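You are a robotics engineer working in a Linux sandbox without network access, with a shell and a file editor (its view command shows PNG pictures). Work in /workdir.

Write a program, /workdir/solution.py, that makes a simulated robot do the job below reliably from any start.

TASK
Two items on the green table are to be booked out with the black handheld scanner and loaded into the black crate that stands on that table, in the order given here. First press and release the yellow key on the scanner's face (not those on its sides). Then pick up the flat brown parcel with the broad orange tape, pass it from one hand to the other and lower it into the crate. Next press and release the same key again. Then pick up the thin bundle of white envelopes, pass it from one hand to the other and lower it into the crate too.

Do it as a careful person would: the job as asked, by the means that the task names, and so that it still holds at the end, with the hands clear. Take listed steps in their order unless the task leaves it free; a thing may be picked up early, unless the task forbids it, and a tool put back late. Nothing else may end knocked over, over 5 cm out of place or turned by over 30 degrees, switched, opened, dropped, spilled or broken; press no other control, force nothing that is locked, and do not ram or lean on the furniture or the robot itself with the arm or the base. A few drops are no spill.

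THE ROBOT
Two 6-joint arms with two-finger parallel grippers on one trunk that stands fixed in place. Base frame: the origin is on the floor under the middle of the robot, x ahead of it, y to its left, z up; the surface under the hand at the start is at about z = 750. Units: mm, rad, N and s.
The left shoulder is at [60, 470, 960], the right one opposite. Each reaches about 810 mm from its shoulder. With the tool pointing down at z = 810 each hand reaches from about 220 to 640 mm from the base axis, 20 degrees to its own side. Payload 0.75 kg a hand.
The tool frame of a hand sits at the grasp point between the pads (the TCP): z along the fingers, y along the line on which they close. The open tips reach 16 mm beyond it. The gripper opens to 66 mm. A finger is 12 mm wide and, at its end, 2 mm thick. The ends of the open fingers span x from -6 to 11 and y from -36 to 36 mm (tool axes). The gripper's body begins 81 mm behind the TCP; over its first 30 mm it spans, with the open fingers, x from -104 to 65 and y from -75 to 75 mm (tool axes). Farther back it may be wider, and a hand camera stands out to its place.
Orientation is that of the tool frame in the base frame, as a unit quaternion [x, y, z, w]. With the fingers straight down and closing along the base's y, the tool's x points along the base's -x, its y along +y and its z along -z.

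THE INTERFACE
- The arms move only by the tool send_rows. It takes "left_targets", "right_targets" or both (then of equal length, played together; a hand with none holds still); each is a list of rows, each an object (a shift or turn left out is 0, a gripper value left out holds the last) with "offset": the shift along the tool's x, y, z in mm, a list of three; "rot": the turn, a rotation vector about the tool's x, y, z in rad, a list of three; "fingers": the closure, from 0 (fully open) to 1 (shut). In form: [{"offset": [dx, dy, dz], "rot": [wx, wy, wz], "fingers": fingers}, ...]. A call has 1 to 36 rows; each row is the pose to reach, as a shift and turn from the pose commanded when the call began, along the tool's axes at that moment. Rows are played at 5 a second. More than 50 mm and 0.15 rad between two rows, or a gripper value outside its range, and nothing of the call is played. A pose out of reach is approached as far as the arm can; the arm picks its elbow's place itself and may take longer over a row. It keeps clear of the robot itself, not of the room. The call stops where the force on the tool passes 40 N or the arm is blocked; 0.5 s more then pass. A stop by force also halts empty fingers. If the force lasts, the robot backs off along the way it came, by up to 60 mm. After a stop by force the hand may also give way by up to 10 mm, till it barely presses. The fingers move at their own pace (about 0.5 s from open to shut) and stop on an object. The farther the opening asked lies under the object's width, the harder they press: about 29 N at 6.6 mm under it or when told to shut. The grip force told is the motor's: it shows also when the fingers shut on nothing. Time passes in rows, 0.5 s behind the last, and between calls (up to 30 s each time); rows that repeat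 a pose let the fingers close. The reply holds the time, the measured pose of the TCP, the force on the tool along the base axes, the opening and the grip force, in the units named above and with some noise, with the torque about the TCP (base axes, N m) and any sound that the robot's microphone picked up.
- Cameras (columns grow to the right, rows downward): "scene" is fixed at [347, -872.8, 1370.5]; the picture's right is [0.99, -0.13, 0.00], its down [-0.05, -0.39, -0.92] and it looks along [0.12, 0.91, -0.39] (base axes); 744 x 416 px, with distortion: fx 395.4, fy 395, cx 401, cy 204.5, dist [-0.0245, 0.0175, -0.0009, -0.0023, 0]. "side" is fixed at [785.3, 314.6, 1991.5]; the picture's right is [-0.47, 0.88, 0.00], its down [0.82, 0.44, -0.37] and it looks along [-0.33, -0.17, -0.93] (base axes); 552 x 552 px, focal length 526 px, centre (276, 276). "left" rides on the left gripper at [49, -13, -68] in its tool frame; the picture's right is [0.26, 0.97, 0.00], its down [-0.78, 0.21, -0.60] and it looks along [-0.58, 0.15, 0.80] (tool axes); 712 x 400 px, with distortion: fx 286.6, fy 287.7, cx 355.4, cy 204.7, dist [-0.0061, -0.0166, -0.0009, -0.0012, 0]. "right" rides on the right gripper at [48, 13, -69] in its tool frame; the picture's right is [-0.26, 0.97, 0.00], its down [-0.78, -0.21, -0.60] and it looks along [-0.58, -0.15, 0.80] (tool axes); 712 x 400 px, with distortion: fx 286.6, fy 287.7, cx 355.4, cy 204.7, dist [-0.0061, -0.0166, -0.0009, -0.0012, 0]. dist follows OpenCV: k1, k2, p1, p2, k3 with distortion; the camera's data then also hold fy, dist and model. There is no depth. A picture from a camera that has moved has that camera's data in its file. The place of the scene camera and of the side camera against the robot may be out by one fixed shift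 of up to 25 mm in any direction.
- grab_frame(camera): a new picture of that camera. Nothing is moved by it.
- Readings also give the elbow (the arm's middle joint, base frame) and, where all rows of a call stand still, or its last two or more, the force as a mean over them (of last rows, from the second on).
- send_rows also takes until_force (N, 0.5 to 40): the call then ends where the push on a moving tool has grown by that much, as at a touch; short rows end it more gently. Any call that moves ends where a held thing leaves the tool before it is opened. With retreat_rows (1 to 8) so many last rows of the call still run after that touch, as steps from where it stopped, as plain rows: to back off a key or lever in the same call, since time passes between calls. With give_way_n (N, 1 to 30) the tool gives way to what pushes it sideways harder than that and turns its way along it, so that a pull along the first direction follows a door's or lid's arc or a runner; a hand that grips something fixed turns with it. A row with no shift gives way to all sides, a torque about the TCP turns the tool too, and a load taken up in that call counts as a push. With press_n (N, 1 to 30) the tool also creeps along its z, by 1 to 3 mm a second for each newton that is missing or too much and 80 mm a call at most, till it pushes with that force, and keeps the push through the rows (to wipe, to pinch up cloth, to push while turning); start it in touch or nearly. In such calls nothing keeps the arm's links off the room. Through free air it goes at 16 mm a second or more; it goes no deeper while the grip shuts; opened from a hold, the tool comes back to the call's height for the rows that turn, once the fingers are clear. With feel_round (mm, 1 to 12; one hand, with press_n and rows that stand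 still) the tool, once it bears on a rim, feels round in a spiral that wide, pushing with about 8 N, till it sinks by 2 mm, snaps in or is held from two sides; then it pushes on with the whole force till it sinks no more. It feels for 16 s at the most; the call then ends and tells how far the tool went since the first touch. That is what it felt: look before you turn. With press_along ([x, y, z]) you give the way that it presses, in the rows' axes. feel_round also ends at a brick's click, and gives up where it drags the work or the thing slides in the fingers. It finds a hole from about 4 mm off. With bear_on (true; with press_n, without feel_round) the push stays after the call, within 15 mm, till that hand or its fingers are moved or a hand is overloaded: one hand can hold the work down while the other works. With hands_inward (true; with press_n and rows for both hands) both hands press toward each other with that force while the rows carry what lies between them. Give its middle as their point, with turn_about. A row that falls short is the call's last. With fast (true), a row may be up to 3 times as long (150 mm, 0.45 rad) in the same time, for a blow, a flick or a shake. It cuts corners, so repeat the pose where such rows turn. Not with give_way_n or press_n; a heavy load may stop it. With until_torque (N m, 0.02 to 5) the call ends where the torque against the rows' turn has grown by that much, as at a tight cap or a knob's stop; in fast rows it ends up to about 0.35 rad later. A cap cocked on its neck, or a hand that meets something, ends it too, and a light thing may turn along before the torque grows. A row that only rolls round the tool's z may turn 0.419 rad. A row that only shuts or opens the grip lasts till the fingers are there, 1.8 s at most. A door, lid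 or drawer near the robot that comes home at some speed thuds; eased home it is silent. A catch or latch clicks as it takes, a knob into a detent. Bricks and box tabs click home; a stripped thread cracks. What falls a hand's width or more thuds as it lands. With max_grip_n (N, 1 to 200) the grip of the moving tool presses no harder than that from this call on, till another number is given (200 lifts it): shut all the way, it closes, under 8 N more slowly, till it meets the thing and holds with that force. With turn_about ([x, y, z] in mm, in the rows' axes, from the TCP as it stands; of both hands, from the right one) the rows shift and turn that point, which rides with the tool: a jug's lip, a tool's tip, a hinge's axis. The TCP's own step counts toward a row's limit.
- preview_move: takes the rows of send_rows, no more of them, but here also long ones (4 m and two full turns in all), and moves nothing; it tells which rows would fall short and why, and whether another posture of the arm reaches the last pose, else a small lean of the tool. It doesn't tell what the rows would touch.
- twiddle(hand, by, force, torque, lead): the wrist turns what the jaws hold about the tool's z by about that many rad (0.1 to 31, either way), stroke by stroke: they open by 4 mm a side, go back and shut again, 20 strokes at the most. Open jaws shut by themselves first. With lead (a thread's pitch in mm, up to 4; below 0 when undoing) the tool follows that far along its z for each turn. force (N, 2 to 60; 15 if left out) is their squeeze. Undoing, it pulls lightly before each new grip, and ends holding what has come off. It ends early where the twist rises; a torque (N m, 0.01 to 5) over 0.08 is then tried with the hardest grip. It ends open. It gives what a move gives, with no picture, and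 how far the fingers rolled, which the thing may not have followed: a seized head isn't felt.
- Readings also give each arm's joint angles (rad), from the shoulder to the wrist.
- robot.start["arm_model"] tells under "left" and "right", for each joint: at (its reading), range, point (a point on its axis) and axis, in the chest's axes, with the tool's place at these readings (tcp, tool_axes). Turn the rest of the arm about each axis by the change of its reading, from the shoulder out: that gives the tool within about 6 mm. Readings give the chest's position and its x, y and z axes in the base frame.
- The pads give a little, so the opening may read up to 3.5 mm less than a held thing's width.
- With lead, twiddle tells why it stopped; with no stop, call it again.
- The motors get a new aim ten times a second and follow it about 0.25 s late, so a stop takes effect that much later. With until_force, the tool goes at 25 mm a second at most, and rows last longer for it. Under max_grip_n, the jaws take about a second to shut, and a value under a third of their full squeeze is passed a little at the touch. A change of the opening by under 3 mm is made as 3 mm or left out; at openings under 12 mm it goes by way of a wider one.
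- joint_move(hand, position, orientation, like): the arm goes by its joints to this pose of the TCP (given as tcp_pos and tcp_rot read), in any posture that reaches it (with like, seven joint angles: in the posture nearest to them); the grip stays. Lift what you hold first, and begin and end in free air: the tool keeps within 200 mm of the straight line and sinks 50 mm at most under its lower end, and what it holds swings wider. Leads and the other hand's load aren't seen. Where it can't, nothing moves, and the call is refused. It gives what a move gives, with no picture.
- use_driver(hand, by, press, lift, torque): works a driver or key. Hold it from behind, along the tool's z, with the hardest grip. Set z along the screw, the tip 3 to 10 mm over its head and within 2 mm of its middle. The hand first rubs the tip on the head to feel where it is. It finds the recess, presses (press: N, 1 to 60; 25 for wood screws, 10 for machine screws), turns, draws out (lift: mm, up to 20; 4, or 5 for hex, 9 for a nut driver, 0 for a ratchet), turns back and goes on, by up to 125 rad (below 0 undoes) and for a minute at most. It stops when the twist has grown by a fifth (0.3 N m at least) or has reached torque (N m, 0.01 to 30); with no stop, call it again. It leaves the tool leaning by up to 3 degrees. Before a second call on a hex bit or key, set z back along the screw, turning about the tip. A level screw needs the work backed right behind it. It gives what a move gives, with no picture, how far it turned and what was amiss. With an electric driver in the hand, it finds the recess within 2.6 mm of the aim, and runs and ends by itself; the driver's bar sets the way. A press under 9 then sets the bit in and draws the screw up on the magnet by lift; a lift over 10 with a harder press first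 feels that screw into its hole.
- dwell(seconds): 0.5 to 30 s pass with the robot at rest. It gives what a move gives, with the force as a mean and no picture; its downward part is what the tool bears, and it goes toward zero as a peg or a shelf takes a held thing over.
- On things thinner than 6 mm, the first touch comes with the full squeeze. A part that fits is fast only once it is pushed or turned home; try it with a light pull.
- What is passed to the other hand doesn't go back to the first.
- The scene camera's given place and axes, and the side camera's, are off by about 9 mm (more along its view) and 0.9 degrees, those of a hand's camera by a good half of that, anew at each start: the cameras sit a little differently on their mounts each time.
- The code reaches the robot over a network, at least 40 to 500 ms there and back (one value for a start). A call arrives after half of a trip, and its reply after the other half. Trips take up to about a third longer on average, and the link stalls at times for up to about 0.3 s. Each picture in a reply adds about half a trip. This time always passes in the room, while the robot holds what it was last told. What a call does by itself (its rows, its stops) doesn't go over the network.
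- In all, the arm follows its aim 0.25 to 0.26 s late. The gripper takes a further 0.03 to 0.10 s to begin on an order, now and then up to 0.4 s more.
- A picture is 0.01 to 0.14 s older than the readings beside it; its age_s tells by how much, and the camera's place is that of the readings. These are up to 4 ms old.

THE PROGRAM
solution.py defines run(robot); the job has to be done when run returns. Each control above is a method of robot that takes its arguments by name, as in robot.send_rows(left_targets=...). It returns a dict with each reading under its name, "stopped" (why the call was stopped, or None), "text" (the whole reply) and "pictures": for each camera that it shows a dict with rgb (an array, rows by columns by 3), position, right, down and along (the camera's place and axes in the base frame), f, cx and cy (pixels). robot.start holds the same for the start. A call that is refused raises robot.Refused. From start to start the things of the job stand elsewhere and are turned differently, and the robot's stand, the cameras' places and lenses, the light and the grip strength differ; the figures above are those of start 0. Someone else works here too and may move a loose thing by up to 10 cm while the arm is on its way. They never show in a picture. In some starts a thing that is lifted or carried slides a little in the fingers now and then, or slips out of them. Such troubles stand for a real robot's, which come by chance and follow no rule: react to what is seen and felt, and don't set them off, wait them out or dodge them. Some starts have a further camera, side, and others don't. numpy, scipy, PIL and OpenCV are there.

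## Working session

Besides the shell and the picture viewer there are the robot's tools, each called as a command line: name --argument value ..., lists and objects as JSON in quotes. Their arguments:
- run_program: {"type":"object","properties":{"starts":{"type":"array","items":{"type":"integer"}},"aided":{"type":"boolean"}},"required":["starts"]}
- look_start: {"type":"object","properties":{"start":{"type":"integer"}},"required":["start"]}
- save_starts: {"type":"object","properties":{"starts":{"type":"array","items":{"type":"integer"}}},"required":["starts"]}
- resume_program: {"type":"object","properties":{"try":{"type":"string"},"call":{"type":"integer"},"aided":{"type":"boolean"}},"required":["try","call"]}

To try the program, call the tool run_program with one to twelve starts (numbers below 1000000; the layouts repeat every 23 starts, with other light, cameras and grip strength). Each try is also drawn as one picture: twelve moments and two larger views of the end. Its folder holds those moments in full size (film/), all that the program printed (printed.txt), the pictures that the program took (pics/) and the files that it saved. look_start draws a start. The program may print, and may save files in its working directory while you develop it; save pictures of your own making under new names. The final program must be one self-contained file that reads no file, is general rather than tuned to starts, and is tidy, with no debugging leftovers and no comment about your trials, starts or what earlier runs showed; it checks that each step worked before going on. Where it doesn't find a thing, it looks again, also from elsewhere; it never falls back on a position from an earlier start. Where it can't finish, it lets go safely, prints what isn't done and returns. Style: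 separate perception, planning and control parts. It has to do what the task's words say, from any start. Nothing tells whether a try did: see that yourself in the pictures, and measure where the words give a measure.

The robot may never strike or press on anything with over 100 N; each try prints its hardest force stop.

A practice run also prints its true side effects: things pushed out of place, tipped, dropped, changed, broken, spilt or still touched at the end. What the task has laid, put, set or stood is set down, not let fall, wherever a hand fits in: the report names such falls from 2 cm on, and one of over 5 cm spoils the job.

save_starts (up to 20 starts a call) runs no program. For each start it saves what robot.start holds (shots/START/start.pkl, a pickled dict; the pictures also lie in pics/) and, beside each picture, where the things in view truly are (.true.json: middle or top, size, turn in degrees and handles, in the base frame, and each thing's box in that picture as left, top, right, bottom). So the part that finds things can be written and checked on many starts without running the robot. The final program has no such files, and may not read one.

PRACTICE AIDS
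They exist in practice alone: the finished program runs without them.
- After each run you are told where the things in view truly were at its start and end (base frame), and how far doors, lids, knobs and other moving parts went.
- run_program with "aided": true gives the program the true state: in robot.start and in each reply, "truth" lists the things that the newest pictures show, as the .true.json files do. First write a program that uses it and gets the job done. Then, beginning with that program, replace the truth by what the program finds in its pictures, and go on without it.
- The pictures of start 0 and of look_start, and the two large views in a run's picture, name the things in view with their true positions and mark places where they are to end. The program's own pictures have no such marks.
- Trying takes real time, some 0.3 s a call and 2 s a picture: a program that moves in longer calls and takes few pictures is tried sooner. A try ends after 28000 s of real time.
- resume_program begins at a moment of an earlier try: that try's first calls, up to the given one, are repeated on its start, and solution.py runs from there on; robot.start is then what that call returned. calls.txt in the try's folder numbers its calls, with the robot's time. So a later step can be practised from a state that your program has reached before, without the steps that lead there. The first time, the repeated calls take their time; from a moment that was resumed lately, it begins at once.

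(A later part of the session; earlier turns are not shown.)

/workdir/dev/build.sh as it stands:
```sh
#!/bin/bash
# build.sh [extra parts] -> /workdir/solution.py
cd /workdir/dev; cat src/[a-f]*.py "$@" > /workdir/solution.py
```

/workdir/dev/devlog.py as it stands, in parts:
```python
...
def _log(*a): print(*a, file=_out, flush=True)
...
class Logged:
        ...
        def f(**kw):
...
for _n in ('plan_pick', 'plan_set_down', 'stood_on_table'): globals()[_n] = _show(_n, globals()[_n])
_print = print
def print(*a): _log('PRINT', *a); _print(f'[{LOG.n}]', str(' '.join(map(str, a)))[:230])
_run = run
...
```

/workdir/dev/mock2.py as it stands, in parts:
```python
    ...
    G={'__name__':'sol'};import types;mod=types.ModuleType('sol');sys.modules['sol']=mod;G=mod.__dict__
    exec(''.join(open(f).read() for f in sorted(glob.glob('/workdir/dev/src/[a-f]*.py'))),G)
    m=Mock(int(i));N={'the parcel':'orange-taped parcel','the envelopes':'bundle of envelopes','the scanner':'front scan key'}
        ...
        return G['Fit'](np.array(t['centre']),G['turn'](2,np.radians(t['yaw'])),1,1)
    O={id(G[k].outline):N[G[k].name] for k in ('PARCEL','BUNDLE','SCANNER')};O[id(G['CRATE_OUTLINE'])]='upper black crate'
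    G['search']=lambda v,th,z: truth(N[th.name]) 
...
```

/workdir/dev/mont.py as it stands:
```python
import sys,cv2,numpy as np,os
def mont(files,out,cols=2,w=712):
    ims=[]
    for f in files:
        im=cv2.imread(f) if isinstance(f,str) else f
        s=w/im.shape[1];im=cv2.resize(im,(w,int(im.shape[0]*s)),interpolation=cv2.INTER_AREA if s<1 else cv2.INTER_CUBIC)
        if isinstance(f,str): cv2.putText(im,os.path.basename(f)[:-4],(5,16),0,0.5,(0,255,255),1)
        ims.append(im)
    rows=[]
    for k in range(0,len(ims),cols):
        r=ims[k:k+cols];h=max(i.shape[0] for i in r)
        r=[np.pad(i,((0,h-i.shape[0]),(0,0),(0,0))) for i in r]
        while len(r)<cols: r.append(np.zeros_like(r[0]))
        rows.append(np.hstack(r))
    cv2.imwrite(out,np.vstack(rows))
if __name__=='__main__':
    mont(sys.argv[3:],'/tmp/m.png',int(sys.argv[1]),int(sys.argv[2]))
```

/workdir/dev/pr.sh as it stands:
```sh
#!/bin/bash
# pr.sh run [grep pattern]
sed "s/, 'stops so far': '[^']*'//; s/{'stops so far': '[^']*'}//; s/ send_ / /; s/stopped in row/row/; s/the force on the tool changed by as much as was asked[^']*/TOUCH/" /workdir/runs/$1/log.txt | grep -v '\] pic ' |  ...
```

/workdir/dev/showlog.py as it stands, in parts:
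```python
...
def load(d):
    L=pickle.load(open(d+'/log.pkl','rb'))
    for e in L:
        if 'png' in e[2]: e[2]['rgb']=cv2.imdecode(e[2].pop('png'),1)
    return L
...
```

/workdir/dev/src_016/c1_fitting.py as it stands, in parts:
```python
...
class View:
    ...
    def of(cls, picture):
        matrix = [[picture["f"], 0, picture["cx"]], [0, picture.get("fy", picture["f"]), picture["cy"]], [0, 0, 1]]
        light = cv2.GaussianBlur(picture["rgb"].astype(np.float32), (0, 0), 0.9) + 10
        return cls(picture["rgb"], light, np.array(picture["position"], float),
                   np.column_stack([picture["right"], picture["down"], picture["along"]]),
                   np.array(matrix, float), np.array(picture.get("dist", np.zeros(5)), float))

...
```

run_program --starts '[9,10,11,12,13,14,15,16,17,18,19,20]' --aided true

```text
start 9: the program crashed; ended at 1 s after 1 calls; force stops 0; side effects: none; picture: runs/019_start9/film.png
truly, at the start (base frame, mm): front scan key middle [460.0, -139.0, 770.0], slid to -0.0 (shut 0.0, open 1.0); orange-taped parcel middle [380.0, -350.0, 890.0], turned -90.0 degrees; upper black crate middle [559.0, 306.0, 901.0], turned 1.0 degrees; bundle of envelopes middle [666.0, -120.0, 848.0], turned 0.0 degrees; small upright parcel middle [380.0, -350.0, 812.0], turned -90.0 degrees; big parcel middle [658.0, -388.0, 988.0], turned -66.0 degrees
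truly, at the end (base frame, mm): front scan key middle [460.0, -139.0, 770.0], slid to -0.0 (shut 0.0, open 1.0); orange-taped parcel middle [380.0, -350.0, 890.0], turned -90.0 degrees; upper black crate middle [559.0, 306.0, 901.0], turned 1.0 degrees; bundle of envelopes middle [666.0, -120.0, 848.0], turned 0.0 degrees; small upright parcel middle [380.0, -350.0, 812.0], turned -90.0 degrees; big parcel middle [658.0, -388.0, 988.0], turned -66.0 degrees
truly, parts that move: front scan key slides from 0 (shut) to 1 (open) mm: -0 at the start, -0 to -0 on the way, -0 at the end
Traceback (most recent call last):
  File "solution.py", line 1368, in run
    try: _run(LOG)
         ~~~~^^^^^
  File "solution.py", line 1280, in run
    Job(robot).do()
    ~~~~~~~~~~~~~^^
  File "solution.py", line 1270, in do
    self.left.transit(PARKED)
    ~~~~~~~~~~~~~~~~~^^^^^^^^
  File "solution.py", line 1039, in transit
    self.travel(plan_transit(self.side, self.q, goal, arm_boxes(other.side, other.q), load))
    ~~~~~~~~~~~^^^^^^^^^^^^^^^^^^^^^^^^^^^^^^^^^^^^^^^^^^^^^^^^^^^^^^^^^^^^^^^^^^^^^^^^^^^^^
  File "solution.py", line 1027, in travel
    self.swing(path[0])
    ~~~~~~~~~~^^^^^^^^^
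  File "solution.py", line 982, in swing
    stopped = self.rig.move("joint_move", hand=self.side, position=tcp.tolist(),
  File "solution.py", line 929, in move
    self.readings = self.ask(control, **arguments)
                    ~~~~~~~~^^^^^^^^^^^^^^^^^^^^^^
  File "solution.py", line 921, in ask
    reply = getattr(self.robot, control)(**arguments)
  File "solution.py", line 1329, in f
    _log(f"[{s.n}] {r['clock']:.1f} {_tag()} {name[:5]} {h[0]} p={r[h+'_tcp_pos']} F={r[h+'_wrist_force']} w={r[h+'_width']}", ex or '')
    ~~~~^^^^^^^^^^^^^^^^^^^^^^^^^^^^^^^^^^^^^^^^^^^^^^^^^^^^^^^^^^^^^^^^^^^^^^^^^^^^^^^^^^^^^^^^^^^^^^^^^^^^^^^^^^^^^^^^^^^^^^^^^^^^^^^^
  File "solution.py", line 1291, in _log
    def _log(*a): print(*a, file=_out, flush=True)
                  ~~~~~^^^^^^^^^^^^^^^^^^^^^^^^^^^
TypeError: print() got an unexpected keyword argument 'file'

start 10: the program crashed; ended at 1 s after 1 calls; force stops 0; side effects: none; picture: runs/019_start10/film.png
truly, at the start (base frame, mm): front scan key middle [460.0, -189.0, 770.0], slid to -0.0 (shut 0.0, open 1.0); orange-taped parcel middle [380.0, -400.0, 890.0], turned -90.0 degrees; upper black crate middle [589.0, 272.0, 901.0], turned 171.0 degrees; bundle of envelopes middle [666.0, -170.0, 848.0], turned 0.0 degrees; small upright parcel middle [380.0, -400.0, 812.0], turned -90.0 degrees; big parcel middle [658.0, -438.0, 988.0], turned -66.0 degrees
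truly, at the end (base frame, mm): front scan key middle [460.0, -189.0, 770.0], slid to -0.0 (shut 0.0, open 1.0); orange-taped parcel middle [380.0, -400.0, 890.0], turned -90.0 degrees; upper black crate middle [589.0, 272.0, 901.0], turned 171.0 degrees; bundle of envelopes middle [666.0, -170.0, 848.0], turned 0.0 degrees; small upright parcel middle [380.0, -400.0, 812.0], turned -90.0 degrees; big parcel middle [658.0, -438.0, 988.0], turned -66.0 degrees
truly, parts that move: front scan key slides from 0 (shut) to 1 (open) mm: -0 at the start, -0 to -0 on the way, -0 at the end
Traceback (most recent call last):
  File "solution.py", line 1368, in run
    try: _run(LOG)
         ~~~~^^^^^
  File "solution.py", line 1280, in run
    Job(robot).do()
    ~~~~~~~~~~~~~^^
  File "solution.py", line 1270, in do
    self.left.transit(PARKED)
    ~~~~~~~~~~~~~~~~~^^^^^^^^
  File "solution.py", line 1039, in transit
    self.travel(plan_transit(self.side, self.q, goal, arm_boxes(other.side, other.q), load))
    ~~~~~~~~~~~^^^^^^^^^^^^^^^^^^^^^^^^^^^^^^^^^^^^^^^^^^^^^^^^^^^^^^^^^^^^^^^^^^^^^^^^^^^^^
  File "solution.py", line 1027, in travel
    self.swing(path[0])
    ~~~~~~~~~~^^^^^^^^^
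  File "solution.py", line 982, in swing
    stopped = self.rig.move("joint_move", hand=self.side, position=tcp.tolist(),
  File "solution.py", line 929, in move
    self.readings = self.ask(control, **arguments)
                    ~~~~~~~~^^^^^^^^^^^^^^^^^^^^^^
  File "solution.py", line 921, in ask
    reply = getattr(self.robot, control)(**arguments)
  File "solution.py", line 1329, in f
    _log(f"[{s.n}] {r['clock']:.1f} {_tag()} {name[:5]} {h[0]} p={r[h+'_tcp_pos']} F={r[h+'_wrist_force']} w={r[h+'_width']}", ex or '')
    ~~~~^^^^^^^^^^^^^^^^^^^^^^^^^^^^^^^^^^^^^^^^^^^^^^^^^^^^^^^^^^^^^^^^^^^^^^^^^^^^^^^^^^^^^^^^^^^^^^^^^^^^^^^^^^^^^^^^^^^^^^^^^^^^^^^^
  File "solution.py", line 1291, in _log
    def _log(*a): print(*a, file=_out, flush=True)
                  ~~~~~^^^^^^^^^^^^^^^^^^^^^^^^^^^
TypeError: print() got an unexpected keyword argument 'file'

start 11: the program crashed; ended at 1 s after 1 calls; force stops 0; side effects: none; picture: runs/019_start11/film.png
truly, at the start (base frame, mm): front scan key middle [460.0, -189.0, 770.0], slid to -0.0 (shut 0.0, open 1.0); orange-taped parcel middle [380.0, -400.0, 890.0], turned -90.0 degrees; upper black crate middle [655.0, 256.0, 901.0], turned -28.0 degrees; bundle of envelopes middle [666.0, -170.0, 848.0], turned 0.0 degrees; small upright parcel middle [380.0, -400.0, 812.0], turned -90.0 degrees; big parcel middle [658.0, -438.0, 988.0], turned -66.0 degrees
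truly, at the end (base frame, mm): front scan key middle [460.0, -189.0, 770.0], slid to -0.0 (shut 0.0, open 1.0); orange-taped parcel middle [380.0, -400.0, 890.0], turned -90.0 degrees; upper black crate middle [655.0, 256.0, 901.0], turned -28.0 degrees; bundle of envelopes middle [666.0, -170.0, 848.0], turned 0.0 degrees; small upright parcel middle [380.0, -400.0, 812.0], turned -90.0 degrees; big parcel middle [658.0, -438.0, 988.0], turned -66.0 degrees
truly, parts that move: front scan key slides from 0 (shut) to 1 (open) mm: -0 at the start, -0 to -0 on the way, -0 at the end
Traceback (most recent call last):
  File "solution.py", line 1368, in run
    try: _run(LOG)
         ~~~~^^^^^
  File "solution.py", line 1280, in run
    Job(robot).do()
    ~~~~~~~~~~~~~^^
  File "solution.py", line 1270, in do
    self.left.transit(PARKED)
    ~~~~~~~~~~~~~~~~~^^^^^^^^
  File "solution.py", line 1039, in transit
    self.travel(plan_transit(self.side, self.q, goal, arm_boxes(other.side, other.q), load))
    ~~~~~~~~~~~^^^^^^^^^^^^^^^^^^^^^^^^^^^^^^^^^^^^^^^^^^^^^^^^^^^^^^^^^^^^^^^^^^^^^^^^^^^^^
  File "solution.py", line 1027, in travel
    self.swing(path[0])
    ~~~~~~~~~~^^^^^^^^^
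  File "solution.py", line 982, in swing
    stopped = self.rig.move("joint_move", hand=self.side, position=tcp.tolist(),
  File "solution.py", line 929, in move
    self.readings = self.ask(control, **arguments)
                    ~~~~~~~~^^^^^^^^^^^^^^^^^^^^^^
  File "solution.py", line 921, in ask
    reply = getattr(self.robot, control)(**arguments)
  File "solution.py", line 1329, in f
    _log(f"[{s.n}] {r['clock']:.1f} {_tag()} {name[:5]} {h[0]} p={r[h+'_tcp_pos']} F={r[h+'_wrist_force']} w={r[h+'_width']}", ex or '')
    ~~~~^^^^^^^^^^^^^^^^^^^^^^^^^^^^^^^^^^^^^^^^^^^^^^^^^^^^^^^^^^^^^^^^^^^^^^^^^^^^^^^^^^^^^^^^^^^^^^^^^^^^^^^^^^^^^^^^^^^^^^^^^^^^^^^^
  File "solution.py", line 1291, in _log
    def _log(*a): print(*a, file=_out, flush=True)
                  ~~~~~^^^^^^^^^^^^^^^^^^^^^^^^^^^
TypeError: print() got an unexpected keyword argument 'file'

start 12: the program crashed; ended at 1 s after 1 calls; force stops 0; side effects: none; picture: runs/019_start12/film.png
truly, at the start (base frame, mm): front scan key middle [410.0, -189.0, 770.0], slid to -0.0 (shut 0.0, open 1.0); orange-taped parcel middle [330.0, -400.0, 890.0], turned -90.0 degrees; upper black crate middle [525.0, 228.0, 901.0], turned -162.0 degrees; bundle of envelopes middle [616.0, -170.0, 848.0], turned 0.0 degrees; big parcel middle [608.0, -438.0, 988.0], turned -66.0 degrees; small upright parcel middle [330.0, -400.0, 812.0], turned -90.0 degrees; square parcel middle [596.0, -424.0, 839.0], turned -60.0 degrees
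truly, at the end (base frame, mm): front scan key middle [410.0, -189.0, 770.0], slid to -0.0 (shut 0.0, open 1.0); orange-taped parcel middle [330.0, -400.0, 890.0], turned -90.0 degrees; upper black crate middle [525.0, 228.0, 901.0], turned -162.0 degrees; bundle of envelopes middle [616.0, -170.0, 848.0], turned 0.0 degrees; big parcel middle [608.0, -438.0, 988.0], turned -66.0 degrees; small upright parcel middle [330.0, -400.0, 812.0], turned -90.0 degrees; square parcel middle [596.0, -424.0, 839.0], turned -60.0 degrees
truly, parts that move: front scan key slides from 0 (shut) to 1 (open) mm: -0 at the start, -0 to -0 on the way, -0 at the end
Traceback (most recent call last):
  File "solution.py", line 1368, in run
    try: _run(LOG)
         ~~~~^^^^^
  File "solution.py", line 1280, in run
    Job(robot).do()
    ~~~~~~~~~~~~~^^
  File "solution.py", line 1270, in do
    self.left.transit(PARKED)
    ~~~~~~~~~~~~~~~~~^^^^^^^^
  File "solution.py", line 1039, in transit
    self.travel(plan_transit(self.side, self.q, goal, arm_boxes(other.side, other.q), load))
    ~~~~~~~~~~~^^^^^^^^^^^^^^^^^^^^^^^^^^^^^^^^^^^^^^^^^^^^^^^^^^^^^^^^^^^^^^^^^^^^^^^^^^^^^
  File "solution.py", line 1027, in travel
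    self.swing(path[0])
    ~~~~~~~~~~^^^^^^^^^
  File "solution.py", line 982, in swing
    stopped = self.rig.move("joint_move", hand=self.side, position=tcp.tolist(),
  File "solution.py", line 929, in move
    self.readings = self.ask(control, **arguments)
                    ~~~~~~~~^^^^^^^^^^^^^^^^^^^^^^
  File "solution.py", line 921, in ask
    reply = getattr(self.robot, control)(**arguments)
  File "solution.py", line 1329, in f
    _log(f"[{s.n}] {r['clock']:.1f} {_tag()} {name[:5]} {h[0]} p={r[h+'_tcp_pos']} F={r[h+'_wrist_force']} w={r[h+'_width']}", ex or '')
    ~~~~^^^^^^^^^^^^^^^^^^^^^^^^^^^^^^^^^^^^^^^^^^^^^^^^^^^^^^^^^^^^^^^^^^^^^^^^^^^^^^^^^^^^^^^^^^^^^^^^^^^^^^^^^^^^^^^^^^^^^^^^^^^^^^^^
  File "solution.py", line 1291, in _log
    def _log(*a): print(*a, file=_out, flush=True)
                  ~~~~~^^^^^^^^^^^^^^^^^^^^^^^^^^^
TypeError: print() got an unexpected keyword argument 'file'

start 13: the program crashed; ended at 1 s after 1 calls; force stops 0; side effects: none; picture: runs/019_start13/film.png
truly, at the start (base frame, mm): front scan key middle [460.0, -139.0, 770.0], slid to -0.0 (shut 0.0, open 1.0); orange-taped parcel middle [380.0, -350.0, 890.0], turned -90.0 degrees; upper black crate middle [677.0, 257.0, 901.0], turned -168.0 degrees; bundle of envelopes middle [666.0, -120.0, 848.0], turned 0.0 degrees; small upright parcel middle [380.0, -350.0, 812.0], turned -90.0 degrees; big parcel middle [658.0, -388.0, 988.0], turned -66.0 degrees
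truly, at the end (base frame, mm): front scan key middle [460.0, -139.0, 770.0], slid to -0.0 (shut 0.0, open 1.0); orange-taped parcel middle [380.0, -350.0, 890.0], turned -90.0 degrees; upper black crate middle [677.0, 257.0, 901.0], turned -168.0 degrees; bundle of envelopes middle [666.0, -120.0, 848.0], turned 0.0 degrees; small upright parcel middle [380.0, -350.0, 812.0], turned -90.0 degrees; big parcel middle [658.0, -388.0, 988.0], turned -66.0 degrees
truly, parts that move: front scan key slides from 0 (shut) to 1 (open) mm: -0 at the start, -0 to -0 on the way, -0 at the end
Traceback (most recent call last):
  File "solution.py", line 1368, in run
    try: _run(LOG)
         ~~~~^^^^^
  File "solution.py", line 1280, in run
    Job(robot).do()
    ~~~~~~~~~~~~~^^
  File "solution.py", line 1270, in do
    self.left.transit(PARKED)
    ~~~~~~~~~~~~~~~~~^^^^^^^^
  File "solution.py", line 1039, in transit
    self.travel(plan_transit(self.side, self.q, goal, arm_boxes(other.side, other.q), load))
    ~~~~~~~~~~~^^^^^^^^^^^^^^^^^^^^^^^^^^^^^^^^^^^^^^^^^^^^^^^^^^^^^^^^^^^^^^^^^^^^^^^^^^^^^
  File "solution.py", line 1027, in travel
    self.swing(path[0])
    ~~~~~~~~~~^^^^^^^^^
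  File "solution.py", line 982, in swing
    stopped = self.rig.move("joint_move", hand=self.side, position=tcp.tolist(),
  File "solution.py", line 929, in move
    self.readings = self.ask(control, **arguments)
                    ~~~~~~~~^^^^^^^^^^^^^^^^^^^^^^
  File "solution.py", line 921, in ask
    reply = getattr(self.robot, control)(**arguments)
  File "solution.py", line 1329, in f
    _log(f"[{s.n}] {r['clock']:.1f} {_tag()} {name[:5]} {h[0]} p={r[h+'_tcp_pos']} F={r[h+'_wrist_force']} w={r[h+'_width']}", ex or '')
    ~~~~^^^^^^^^^^^^^^^^^^^^^^^^^^^^^^^^^^^^^^^^^^^^^^^^^^^^^^^^^^^^^^^^^^^^^^^^^^^^^^^^^^^^^^^^^^^^^^^^^^^^^^^^^^^^^^^^^^^^^^^^^^^^^^^^
  File "solution.py", line 1291, in _log
    def _log(*a): print(*a, file=_out, flush=True)
                  ~~~~~^^^^^^^^^^^^^^^^^^^^^^^^^^^
TypeError: print() got an unexpected keyword argument 'file'

start 14: the program crashed; ended at 1 s after 1 calls; force stops 0; side effects: none; picture: runs/019_start14/film.png
truly, at the start (base frame, mm): front scan key middle [460.0, -139.0, 770.0], slid to -0.0 (shut 0.0, open 1.0); orange-taped parcel middle [380.0, -350.0, 890.0], turned -90.0 degrees; upper black crate middle [489.0, 225.0, 901.0], turned 176.0 degrees; bundle of envelopes middle [666.0, -120.0, 848.0], turned 0.0 degrees; small upright parcel middle [380.0, -350.0, 812.0], turned -90.0 degrees; big parcel middle [658.0, -388.0, 988.0], turned -66.0 degrees
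truly, at the end (base frame, mm): front scan key middle [460.0, -139.0, 770.0], slid to -0.0 (shut 0.0, open 1.0); orange-taped parcel middle [380.0, -350.0, 890.0], turned -90.0 degrees; upper black crate middle [489.0, 225.0, 901.0], turned 176.0 degrees; bundle of envelopes middle [666.0, -120.0, 848.0], turned 0.0 degrees; small upright parcel middle [380.0, -350.0, 812.0], turned -90.0 degrees; big parcel middle [658.0, -388.0, 988.0], turned -66.0 degrees
truly, parts that move: front scan key slides from 0 (shut) to 1 (open) mm: -0 at the start, -0 to -0 on the way, -0 at the end
Traceback (most recent call last):
  File "solution.py", line 1368, in run
    try: _run(LOG)
         ~~~~^^^^^
  File "solution.py", line 1280, in run
    Job(robot).do()
    ~~~~~~~~~~~~~^^
  File "solution.py", line 1270, in do
    self.left.transit(PARKED)
    ~~~~~~~~~~~~~~~~~^^^^^^^^
  File "solution.py", line 1039, in transit
    self.travel(plan_transit(self.side, self.q, goal, arm_boxes(other.side, other.q), load))
    ~~~~~~~~~~~^^^^^^^^^^^^^^^^^^^^^^^^^^^^^^^^^^^^^^^^^^^^^^^^^^^^^^^^^^^^^^^^^^^^^^^^^^^^^
  File "solution.py", line 1027, in travel
    self.swing(path[0])
    ~~~~~~~~~~^^^^^^^^^
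  File "solution.py", line 982, in swing
    stopped = self.rig.move("joint_move", hand=self.side, position=tcp.tolist(),
  File "solution.py", line 929, in move
    self.readings = self.ask(control, **arguments)
                    ~~~~~~~~^^^^^^^^^^^^^^^^^^^^^^
  File "solution.py", line 921, in ask
    reply = getattr(self.robot, control)(**arguments)
  File "solution.py", line 1329, in f
    _log(f"[{s.n}] {r['clock']:.1f} {_tag()} {name[:5]} {h[0]} p={r[h+'_tcp_pos']} F={r[h+'_wrist_force']} w={r[h+'_width']}", ex or '')
    ~~~~^^^^^^^^^^^^^^^^^^^^^^^^^^^^^^^^^^^^^^^^^^^^^^^^^^^^^^^^^^^^^^^^^^^^^^^^^^^^^^^^^^^^^^^^^^^^^^^^^^^^^^^^^^^^^^^^^^^^^^^^^^^^^^^^
  File "solution.py", line 1291, in _log
    def _log(*a): print(*a, file=_out, flush=True)
                  ~~~~~^^^^^^^^^^^^^^^^^^^^^^^^^^^
TypeError: print() got an unexpected keyword argument 'file'

start 15: the program crashed; ended at 1 s after 1 calls; force stops 0; side effects: none; picture: runs/019_start15/film.png
truly, at the start (base frame, mm): front scan key middle [410.0, -89.0, 770.0], slid to -0.0 (shut 0.0, open 1.0); orange-taped parcel middle [330.0, -300.0, 890.0], turned -90.0 degrees; upper black crate middle [601.0, 360.0, 901.0], turned 158.0 degrees; bundle of envelopes middle [616.0, -70.0, 848.0], turned 0.0 degrees; big parcel middle [608.0, -338.0, 988.0], turned -66.0 degrees; small upright parcel middle [330.0, -300.0, 812.0], turned -90.0 degrees
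truly, at the end (base frame, mm): front scan key middle [410.0, -89.0, 770.0], slid to -0.0 (shut 0.0, open 1.0); orange-taped parcel middle [330.0, -300.0, 890.0], turned -90.0 degrees; upper black crate middle [601.0, 360.0, 901.0], turned 158.0 degrees; bundle of envelopes middle [616.0, -70.0, 848.0], turned 0.0 degrees; big parcel middle [608.0, -338.0, 988.0], turned -66.0 degrees; small upright parcel middle [330.0, -300.0, 812.0], turned -90.0 degrees
truly, parts that move: front scan key slides from 0 (shut) to 1 (open) mm: -0 at the start, -0 to -0 on the way, -0 at the end
Traceback (most recent call last):
  File "solution.py", line 1368, in run
    try: _run(LOG)
         ~~~~^^^^^
  File "solution.py", line 1280, in run
    Job(robot).do()
    ~~~~~~~~~~~~~^^
  File "solution.py", line 1270, in do
    self.left.transit(PARKED)
    ~~~~~~~~~~~~~~~~~^^^^^^^^
  File "solution.py", line 1039, in transit
    self.travel(plan_transit(self.side, self.q, goal, arm_boxes(other.side, other.q), load))
    ~~~~~~~~~~~^^^^^^^^^^^^^^^^^^^^^^^^^^^^^^^^^^^^^^^^^^^^^^^^^^^^^^^^^^^^^^^^^^^^^^^^^^^^^
  File "solution.py", line 1027, in travel
    self.swing(path[0])
    ~~~~~~~~~~^^^^^^^^^
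  File "solution.py", line 982, in swing
    stopped = self.rig.move("joint_move", hand=self.side, position=tcp.tolist(),
  File "solution.py", line 929, in move
    self.readings = self.ask(control, **arguments)
                    ~~~~~~~~^^^^^^^^^^^^^^^^^^^^^^
  File "solution.py", line 921, in ask
    reply = getattr(self.robot, control)(**arguments)
  File "solution.py", line 1329, in f
    _log(f"[{s.n}] {r['clock']:.1f} {_tag()} {name[:5]} {h[0]} p={r[h+'_tcp_pos']} F={r[h+'_wrist_force']} w={r[h+'_width']}", ex or '')
    ~~~~^^^^^^^^^^^^^^^^^^^^^^^^^^^^^^^^^^^^^^^^^^^^^^^^^^^^^^^^^^^^^^^^^^^^^^^^^^^^^^^^^^^^^^^^^^^^^^^^^^^^^^^^^^^^^^^^^^^^^^^^^^^^^^^^
  File "solution.py", line 1291, in _log
    def _log(*a): print(*a, file=_out, flush=True)
                  ~~~~~^^^^^^^^^^^^^^^^^^^^^^^^^^^
TypeError: print() got an unexpected keyword argument 'file'

start 16: the program crashed; ended at 1 s after 1 calls; force stops 0; side effects: none; picture: runs/019_start16/film.png
truly, at the start (base frame, mm): front scan key middle [460.0, -139.0, 770.0], slid to -0.0 (shut 0.0, open 1.0); orange-taped parcel middle [380.0, -350.0, 890.0], turned -90.0 degrees; upper black crate middle [635.0, 310.0, 901.0], turned 107.0 degrees; bundle of envelopes middle [666.0, -120.0, 848.0], turned 0.0 degrees; small upright parcel middle [380.0, -350.0, 812.0], turned -90.0 degrees; big parcel middle [658.0, -388.0, 988.0], turned -66.0 degrees
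truly, at the end (base frame, mm): front scan key middle [460.0, -139.0, 770.0], slid to -0.0 (shut 0.0, open 1.0); orange-taped parcel middle [380.0, -350.0, 890.0], turned -90.0 degrees; upper black crate middle [635.0, 310.0, 901.0], turned 107.0 degrees; bundle of envelopes middle [666.0, -120.0, 848.0], turned 0.0 degrees; small upright parcel middle [380.0, -350.0, 812.0], turned -90.0 degrees; big parcel middle [658.0, -388.0, 988.0], turned -66.0 degrees
truly, parts that move: front scan key slides from 0 (shut) to 1 (open) mm: -0 at the start, -0 to -0 on the way, -0 at the end
Traceback (most recent call last):
  File "solution.py", line 1368, in run
    try: _run(LOG)
         ~~~~^^^^^
  File "solution.py", line 1280, in run
    Job(robot).do()
    ~~~~~~~~~~~~~^^
  File "solution.py", line 1270, in do
    self.left.transit(PARKED)
    ~~~~~~~~~~~~~~~~~^^^^^^^^
  File "solution.py", line 1039, in transit
    self.travel(plan_transit(self.side, self.q, goal, arm_boxes(other.side, other.q), load))
    ~~~~~~~~~~~^^^^^^^^^^^^^^^^^^^^^^^^^^^^^^^^^^^^^^^^^^^^^^^^^^^^^^^^^^^^^^^^^^^^^^^^^^^^^
  File "solution.py", line 1027, in travel
    self.swing(path[0])
    ~~~~~~~~~~^^^^^^^^^
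  File "solution.py", line 982, in swing
    stopped = self.rig.move("joint_move", hand=self.side, position=tcp.tolist(),
  File "solution.py", line 929, in move
    self.readings = self.ask(control, **arguments)
                    ~~~~~~~~^^^^^^^^^^^^^^^^^^^^^^
  File "solution.py", line 921, in ask
    reply = getattr(self.robot, control)(**arguments)
  File "solution.py", line 1329, in f
    _log(f"[{s.n}] {r['clock']:.1f} {_tag()} {name[:5]} {h[0]} p={r[h+'_tcp_pos']} F={r[h+'_wrist_force']} w={r[h+'_width']}", ex or '')
    ~~~~^^^^^^^^^^^^^^^^^^^^^^^^^^^^^^^^^^^^^^^^^^^^^^^^^^^^^^^^^^^^^^^^^^^^^^^^^^^^^^^^^^^^^^^^^^^^^^^^^^^^^^^^^^^^^^^^^^^^^^^^^^^^^^^^
  File "solution.py", line 1291, in _log
    def _log(*a): print(*a, file=_out, flush=True)
                  ~~~~~^^^^^^^^^^^^^^^^^^^^^^^^^^^
TypeError: print() got an unexpected keyword argument 'file'

start 17: the program crashed; ended at 1 s after 1 calls; force stops 0; side effects: none; picture: runs/019_start17/film.png
truly, at the start (base frame, mm): front scan key middle [460.0, -189.0, 770.0], slid to -0.0 (shut 0.0, open 1.0); orange-taped parcel middle [380.0, -400.0, 890.0], turned -90.0 degrees; upper black crate middle [521.0, 275.0, 901.0], turned -178.0 degrees; bundle of envelopes middle [666.0, -170.0, 848.0], turned 0.0 degrees; small upright parcel middle [380.0, -400.0, 812.0], turned -90.0 degrees; big parcel middle [658.0, -438.0, 988.0], turned -66.0 degrees
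truly, at the end (base frame, mm): front scan key middle [460.0, -189.0, 770.0], slid to -0.0 (shut 0.0, open 1.0); orange-taped parcel middle [380.0, -400.0, 890.0], turned -90.0 degrees; upper black crate middle [521.0, 275.0, 901.0], turned -178.0 degrees; bundle of envelopes middle [666.0, -170.0, 848.0], turned 0.0 degrees; small upright parcel middle [380.0, -400.0, 812.0], turned -90.0 degrees; big parcel middle [658.0, -438.0, 988.0], turned -66.0 degrees
truly, parts that move: front scan key slides from 0 (shut) to 1 (open) mm: -0 at the start, -0 to -0 on the way, -0 at the end
Traceback (most recent call last):
  File "solution.py", line 1368, in run
    try: _run(LOG)
         ~~~~^^^^^
  File "solution.py", line 1280, in run
    Job(robot).do()
    ~~~~~~~~~~~~~^^
  File "solution.py", line 1270, in do
    self.left.transit(PARKED)
    ~~~~~~~~~~~~~~~~~^^^^^^^^
  File "solution.py", line 1039, in transit
    self.travel(plan_transit(self.side, self.q, goal, arm_boxes(other.side, other.q), load))
    ~~~~~~~~~~~^^^^^^^^^^^^^^^^^^^^^^^^^^^^^^^^^^^^^^^^^^^^^^^^^^^^^^^^^^^^^^^^^^^^^^^^^^^^^
  File "solution.py", line 1027, in travel
    self.swing(path[0])
    ~~~~~~~~~~^^^^^^^^^
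  File "solution.py", line 982, in swing
    stopped = self.rig.move("joint_move", hand=self.side, position=tcp.tolist(),
  File "solution.py", line 929, in move
    self.readings = self.ask(control, **arguments)
                    ~~~~~~~~^^^^^^^^^^^^^^^^^^^^^^
  File "solution.py", line 921, in ask
    reply = getattr(self.robot, control)(**arguments)
  File "solution.py", line 1329, in f
    _log(f"[{s.n}] {r['clock']:.1f} {_tag()} {name[:5]} {h[0]} p={r[h+'_tcp_pos']} F={r[h+'_wrist_force']} w={r[h+'_width']}", ex or '')
    ~~~~^^^^^^^^^^^^^^^^^^^^^^^^^^^^^^^^^^^^^^^^^^^^^^^^^^^^^^^^^^^^^^^^^^^^^^^^^^^^^^^^^^^^^^^^^^^^^^^^^^^^^^^^^^^^^^^^^^^^^^^^^^^^^^^^
  File "solution.py", line 1291, in _log
    def _log(*a): print(*a, file=_out, flush=True)
                  ~~~~~^^^^^^^^^^^^^^^^^^^^^^^^^^^
TypeError: print() got an unexpected keyword argument 'file'

start 18: the program crashed; ended at 2 s after 1 calls; force stops 0; side effects: none; picture: runs/019_start18/film.png
truly, at the start (base frame, mm): front scan key middle [460.0, -139.0, 770.0], slid to -0.0 (shut 0.0, open 1.0); orange-taped parcel middle [380.0, -350.0, 890.0], turned -90.0 degrees; upper black crate middle [552.0, 323.0, 901.0], turned -103.0 degrees; bundle of envelopes middle [666.0, -120.0, 848.0], turned 0.0 degrees; small upright parcel middle [380.0, -350.0, 812.0], turned -90.0 degrees; big parcel middle [658.0, -388.0, 988.0], turned -66.0 degrees
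truly, at the end (base frame, mm): front scan key middle [460.0, -139.0, 770.0], slid to -0.0 (shut 0.0, open 1.0); orange-taped parcel middle [380.0, -350.0, 890.0], turned -90.0 degrees; upper black crate middle [552.0, 323.0, 901.0], turned -103.0 degrees; bundle of envelopes middle [666.0, -120.0, 848.0], turned 0.0 degrees; small upright parcel middle [380.0, -350.0, 812.0], turned -90.0 degrees; big parcel middle [658.0, -388.0, 988.0], turned -66.0 degrees
truly, parts that move: front scan key slides from 0 (shut) to 1 (open) mm: -0 at the start, -0 to -0 on the way, -0 at the end
Traceback (most recent call last):
  File "solution.py", line 1368, in run
    try: _run(LOG)
         ~~~~^^^^^
  File "solution.py", line 1280, in run
    Job(robot).do()
    ~~~~~~~~~~~~~^^
  File "solution.py", line 1270, in do
    self.left.transit(PARKED)
    ~~~~~~~~~~~~~~~~~^^^^^^^^
  File "solution.py", line 1039, in transit
    self.travel(plan_transit(self.side, self.q, goal, arm_boxes(other.side, other.q), load))
    ~~~~~~~~~~~^^^^^^^^^^^^^^^^^^^^^^^^^^^^^^^^^^^^^^^^^^^^^^^^^^^^^^^^^^^^^^^^^^^^^^^^^^^^^
  File "solution.py", line 1027, in travel
    self.swing(path[0])
    ~~~~~~~~~~^^^^^^^^^
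  File "solution.py", line 982, in swing
    stopped = self.rig.move("joint_move", hand=self.side, position=tcp.tolist(),
  File "solution.py", line 929, in move
    self.readings = self.ask(control, **arguments)
                    ~~~~~~~~^^^^^^^^^^^^^^^^^^^^^^
  File "solution.py", line 921, in ask
    reply = getattr(self.robot, control)(**arguments)
  File "solution.py", line 1329, in f
    _log(f"[{s.n}] {r['clock']:.1f} {_tag()} {name[:5]} {h[0]} p={r[h+'_tcp_pos']} F={r[h+'_wrist_force']} w={r[h+'_width']}", ex or '')
    ~~~~^^^^^^^^^^^^^^^^^^^^^^^^^^^^^^^^^^^^^^^^^^^^^^^^^^^^^^^^^^^^^^^^^^^^^^^^^^^^^^^^^^^^^^^^^^^^^^^^^^^^^^^^^^^^^^^^^^^^^^^^^^^^^^^^
  File "solution.py", line 1291, in _log
    def _log(*a): print(*a, file=_out, flush=True)
                  ~~~~~^^^^^^^^^^^^^^^^^^^^^^^^^^^
TypeError: print() got an unexpected keyword argument 'file'

start 19: the program crashed; ended at 1 s after 1 calls; force stops 0; side effects: none; picture: runs/019_start19/film.png
truly, at the start (base frame, mm): front scan key middle [460.0, -189.0, 770.0], slid to -0.0 (shut 0.0, open 1.0); orange-taped parcel middle [380.0, -400.0, 890.0], turned -90.0 degrees; upper black crate middle [608.0, 316.0, 901.0], turned -169.0 degrees; bundle of envelopes middle [666.0, -170.0, 848.0], turned 0.0 degrees; small upright parcel middle [380.0, -400.0, 812.0], turned -90.0 degrees; big parcel middle [658.0, -438.0, 988.0], turned -66.0 degrees
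truly, at the end (base frame, mm): front scan key middle [460.0, -189.0, 770.0], slid to -0.0 (shut 0.0, open 1.0); orange-taped parcel middle [380.0, -400.0, 890.0], turned -90.0 degrees; upper black crate middle [608.0, 316.0, 901.0], turned -169.0 degrees; bundle of envelopes middle [666.0, -170.0, 848.0], turned 0.0 degrees; small upright parcel middle [380.0, -400.0, 812.0], turned -90.0 degrees; big parcel middle [658.0, -438.0, 988.0], turned -66.0 degrees
truly, parts that move: front scan key slides from 0 (shut) to 1 (open) mm: -0 at the start, -0 to -0 on the way, -0 at the end
Traceback (most recent call last):
  File "solution.py", line 1368, in run
    try: _run(LOG)
         ~~~~^^^^^
  File "solution.py", line 1280, in run
    Job(robot).do()
    ~~~~~~~~~~~~~^^
  File "solution.py", line 1270, in do
    self.left.transit(PARKED)
    ~~~~~~~~~~~~~~~~~^^^^^^^^
  File "solution.py", line 1039, in transit
    self.travel(plan_transit(self.side, self.q, goal, arm_boxes(other.side, other.q), load))
    ~~~~~~~~~~~^^^^^^^^^^^^^^^^^^^^^^^^^^^^^^^^^^^^^^^^^^^^^^^^^^^^^^^^^^^^^^^^^^^^^^^^^^^^^
  File "solution.py", line 1027, in travel
    self.swing(path[0])
    ~~~~~~~~~~^^^^^^^^^
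  File "solution.py", line 982, in swing
    stopped = self.rig.move("joint_move", hand=self.side, position=tcp.tolist(),
  File "solution.py", line 929, in move
    self.readings = self.ask(control, **arguments)
                    ~~~~~~~~^^^^^^^^^^^^^^^^^^^^^^
  File "solution.py", line 921, in ask
    reply = getattr(self.robot, control)(**arguments)
  File "solution.py", line 1329, in f
    _log(f"[{s.n}] {r['clock']:.1f} {_tag()} {name[:5]} {h[0]} p={r[h+'_tcp_pos']} F={r[h+'_wrist_force']} w={r[h+'_width']}", ex or '')
    ~~~~^^^^^^^^^^^^^^^^^^^^^^^^^^^^^^^^^^^^^^^^^^^^^^^^^^^^^^^^^^^^^^^^^^^^^^^^^^^^^^^^^^^^^^^^^^^^^^^^^^^^^^^^^^^^^^^^^^^^^^^^^^^^^^^^
  File "solution.py", line 1291, in _log
    def _log(*a): print(*a, file=_out, flush=True)
                  ~~~~~^^^^^^^^^^^^^^^^^^^^^^^^^^^
TypeError: print() got an unexpected keyword argument 'file'

start 20: the program crashed; ended at 1 s after 1 calls; force stops 0; side effects: none; picture: runs/019_start20/film.png
truly, at the start (base frame, mm): front scan key middle [460.0, -189.0, 770.0], slid to -0.0 (shut 0.0, open 1.0); orange-taped parcel middle [380.0, -400.0, 890.0], turned -90.0 degrees; upper black crate middle [500.0, 176.0, 901.0], turned -3.0 degrees; bundle of envelopes middle [666.0, -170.0, 848.0], turned 0.0 degrees; small upright parcel middle [380.0, -400.0, 812.0], turned -90.0 degrees; big parcel middle [658.0, -438.0, 988.0], turned -66.0 degrees
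truly, at the end (base frame, mm): front scan key middle [460.0, -189.0, 770.0], slid to -0.0 (shut 0.0, open 1.0); orange-taped parcel middle [380.0, -400.0, 890.0], turned -90.0 degrees; upper black crate middle [500.0, 176.0, 901.0], turned -3.0 degrees; bundle of envelopes middle [666.0, -170.0, 848.0], turned 0.0 degrees; small upright parcel middle [380.0, -400.0, 812.0], turned -90.0 degrees; big parcel middle [658.0, -438.0, 988.0], turned -66.0 degrees
truly, parts that move: front scan key slides from 0 (shut) to 1 (open) mm: -0 at the start, -0 to -0 on the way, -0 at the end
Traceback (most recent call last):
  File "solution.py", line 1368, in run
    try: _run(LOG)
         ~~~~^^^^^
  File "solution.py", line 1280, in run
    Job(robot).do()
    ~~~~~~~~~~~~~^^
  File "solution.py", line 1270, in do
    self.left.transit(PARKED)
    ~~~~~~~~~~~~~~~~~^^^^^^^^
  File "solution.py", line 1039, in transit
    self.travel(plan_transit(self.side, self.q, goal, arm_boxes(other.side, other.q), load))
    ~~~~~~~~~~~^^^^^^^^^^^^^^^^^^^^^^^^^^^^^^^^^^^^^^^^^^^^^^^^^^^^^^^^^^^^^^^^^^^^^^^^^^^^^
  File "solution.py", line 1027, in travel
    self.swing(path[0])
    ~~~~~~~~~~^^^^^^^^^
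  File "solution.py", line 982, in swing
    stopped = self.rig.move("joint_move", hand=self.side, position=tcp.tolist(),
  File "solution.py", line 929, in move
    self.readings = self.ask(control, **arguments)
                    ~~~~~~~~^^^^^^^^^^^^^^^^^^^^^^
  File "solution.py", line 921, in ask
    reply = getattr(self.robot, control)(**arguments)
  File "solution.py", line 1329, in f
    _log(f"[{s.n}] {r['clock']:.1f} {_tag()} {name[:5]} {h[0]} p={r[h+'_tcp_pos']} F={r[h+'_wrist_force']} w={r[h+'_width']}", ex or '')
    ~~~~^^^^^^^^^^^^^^^^^^^^^^^^^^^^^^^^^^^^^^^^^^^^^^^^^^^^^^^^^^^^^^^^^^^^^^^^^^^^^^^^^^^^^^^^^^^^^^^^^^^^^^^^^^^^^^^^^^^^^^^^^^^^^^^^
  File "solution.py", line 1291, in _log
    def _log(*a): print(*a, file=_out, flush=True)
                  ~~~~~^^^^^^^^^^^^^^^^^^^^^^^^^^^
TypeError: print() got an unexpected keyword argument 'file'
```

```bash
cd /workdir/dev; python - <<'E'
s=open('devlog.py').read()
s=s.replace("def _log(*a): print(*a, file=_out, flush=True)","_print = print\ndef _log(*a): _print(*a, file=_out, flush=True)").replace("_print = print\ndef print(","def print(")
s=s.replace("    try: _run(LOG)\n","    try: _run(LOG)\n    except Exception as e:\n        import traceback; _log(traceback.format_exc()); _print('CRASH', repr(e)[:200], [(f.name, f.lineno) for f in traceback.extract_tb(e.__traceback__)[-3:]])\n")
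open('devlog.py','w').write(s)
E
./build.sh devlog.py; timeout 200 python mock.py 0 2>&1 | tail -3 | cut -c1-250; rm -rf ../runs/019_*
```

```text
[11] Trying again, as the crate cannot be found.
[15] Trying again, as the crate cannot be found.
[23] Not done: the crate cannot be found
```

run_program --starts '[9]' --aided true

```text
start 9: the program ran to its end; ended at 267 s after 126 calls; force stops 0; side effects: none; picture: runs/020_start9/film.png
truly, at the start (base frame, mm): front scan key middle [460.0, -139.0, 770.0], slid to -0.0 (shut 0.0, open 1.0); orange-taped parcel middle [380.0, -350.0, 890.0], turned -90.0 degrees; upper black crate middle [559.0, 306.0, 901.0], turned 1.0 degrees; bundle of envelopes middle [666.0, -120.0, 848.0], turned 0.0 degrees; small upright parcel middle [380.0, -350.0, 812.0], turned -90.0 degrees; big parcel middle [658.0, -388.0, 988.0], turned -66.0 degrees
truly, at the end (base frame, mm): front scan key middle [460.0, -139.0, 770.0], slid to -0.0 (shut 0.0, open 1.0); orange-taped parcel middle [658.0, 301.0, 772.0], turned -2.0 degrees; upper black crate middle [559.0, 306.0, 901.0], turned 1.0 degrees; bundle of envelopes middle [597.0, 305.0, 794.0], turned -173.0 degrees; big parcel middle [658.0, -388.0, 988.0], turned -66.0 degrees
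truly, parts that move: front scan key slides from 0 (shut) to 1 (open) mm: -0 at the start, -0 to 1.2 on the way, -0 at the end; left scan key slides from 0 (shut) to 1 (open) mm: -0 at the start, -0 to -0 on the way, -0 at the end; right scan key slides from 0 (shut) to 1 (open) mm: -0 at the start, -0 to -0 on the way, -0 at the end; scanner power key slides from 0 (shut) to 1 (open) mm: -0 at the start, -0 to -0 on the way, -0 at the end
[49] Trying again, as the crate has been moved.
[52] Trying again, as the crate has been moved.
```

```bash
cd /workdir/dev; ./pr.sh 020_start9 'upper|CRATE|click|PRINT' 150; grep -n "pic .*find_crate" ../runs/020_start9/log.txt; python showlog.py '020_start9' 3 420 find_crate >/dev/null 2>&1; python showlog.py '020_start9' 3 420 find_crate.p >/dev/null 2>&1; cat showlog.py
```

```text
      FIT search_crate upper  sup 0.79 seen 0.80 [567.7 319.1 917.7] yaw 178 up [ 1.3 -2.4] err [ 8.7 13.1 16.7]
      CRATE [575.7 304.3 901. ] 177.9 err [16.7 -1.7] -3.1
[17] 33.8 press_key r p=[459.1, -143.9, 786.3] F=[-0.7, -1.7, 6.2] w=0.0 {'heard': 'click'}
[18] 35.5 press_key r p=[460.6, -137.5, 850.8] F=[-2.2, -2.7, -8.4] w=0.0 {'heard': 'click'}
      FIT search_crate upper  sup 0.73 seen 0.80 [582.1 334.2 909.2] yaw -1 up [ 2.2 -2.8] err [23.1 28.2  8.2]
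      CRATE [596.3 316.2 901. ] -0.6 err [37.3 10.2] -1.6
PRINT Trying again, as the crate has been moved.
      FIT search_crate upper  sup 0.71 seen 0.78 [566.3 316.  916.7] yaw -1 up [ 1.7 -2.3] err [ 7.3 10.  15.7]
      CRATE [577.  301.8 901. ] -1.1 err [18.  -4.2] -2.1
PRINT Trying again, as the crate has been moved.
      FIT search_crate upper  sup 0.71 seen 0.78 [566.4 315.3 916.8] yaw -1 up [ 1.7 -2.3] err [ 7.4  9.3 15.8]
      CRATE [577.1 301.3 901. ] -0.9 err [18.1 -4.7] -1.9
[78] 164.4 press_key r p=[460.9, -142.4, 785.9] F=[-5.7, -4.3, 8.3] w=0.0 {'heard': 'click'}
[79] 166.1 press_key r p=[459.7, -139.4, 848.3] F=[-1.9, -1.8, -8.8] w=0.0 {'heard': 'click, click, click'}
      FIT search_crate upper  sup 0.79 seen 0.79 [567.1 317.  916.9] yaw -1 up [ 1.6 -2.4] err [ 8.1 11.  15.9]
      CRATE [576.9 302.4 901. ] -1.3 err [17.9 -3.6] -2.3
5:  [5] pic 4 find_crate right
68:  [49] pic 18 find_crate.p right
76:  [52] pic 19 find_crate.p right
84:  [55] pic 20 find_crate.p right
171:  [114] pic 37 find_crate.e right
import sys,pickle,cv2,glob
from mont import mont
def load(d):
    L=pickle.load(open(d+'/log.pkl','rb'))
    for e in L:
        if 'png' in e[2]: e[2]['rgb']=cv2.imdecode(e[2].pop('png'),1)
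    return L
if __name__=='__main__':
    cols=int(sys.argv[2]);w=int(sys.argv[3]);sel=sys.argv[4:]
    ims=[]
    for d in sorted(sum([glob.glob('/workdir/runs/'+p) for p in sys.argv[1].split(',')],[])):
        for i,e in enumerate(load(d)):
            if not sel or e[0] in sel or str(i) in sel or e[0]+':'+e[1] in sel:
                im=e[2]['rgb'][:,:,::-1].copy();cv2.putText(im,f'{d.split("start")[-1]} #{i} {e[0]} {e[1]}',(5,20),0,0.7,(0,255,255),2);ims.append(im)
    mont(ims,'/tmp/m.png',cols,w)
```

```bash
cd /workdir/dev; cat > tc2.py <<'E'
import sys,glob,numpy as np,cv2
from showlog import load
from mont import mont
import types;mod=types.ModuleType('sol');sys.modules['sol']=mod;G=mod.__dict__
exec(''.join(open(f).read() for f in sorted(glob.glob('/workdir/dev/src/[a-f]*.py'))),G)
L=load('/workdir/runs/'+sys.argv[1]);ims=[]
for i in map(int,sys.argv[2:]):
    e=L[i];v=G['View'].of(e[2]);im=e[2]['rgb'][:,:,::-1].copy()
    for key,c,ax,sup,seen,_ in e[6]:
        out={'upper':G['CRATE_OUTLINE'],'orang':G['PARCEL'].outline,'bundl':G['BUNDLE'].outline,'front':G['SCANNER'].outline}[key[:5]]
        px=G['trace'](v,out,c[None],ax[None])[0][0]
        for p in px[np.isfinite(px[:,0])]: cv2.circle(im,(int(p[0]),int(p[1])),1,(0,255,0),-1)
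    cv2.putText(im,f'#{i} {e[0]} {e[1]}',(5,20),0,0.7,(0,255,255),2);ims.append(im)
mont(ims,'/tmp/m.png',2,600)
E
python tc2.py 020_start9 4 18 19 37
```

```text
(no output)
```

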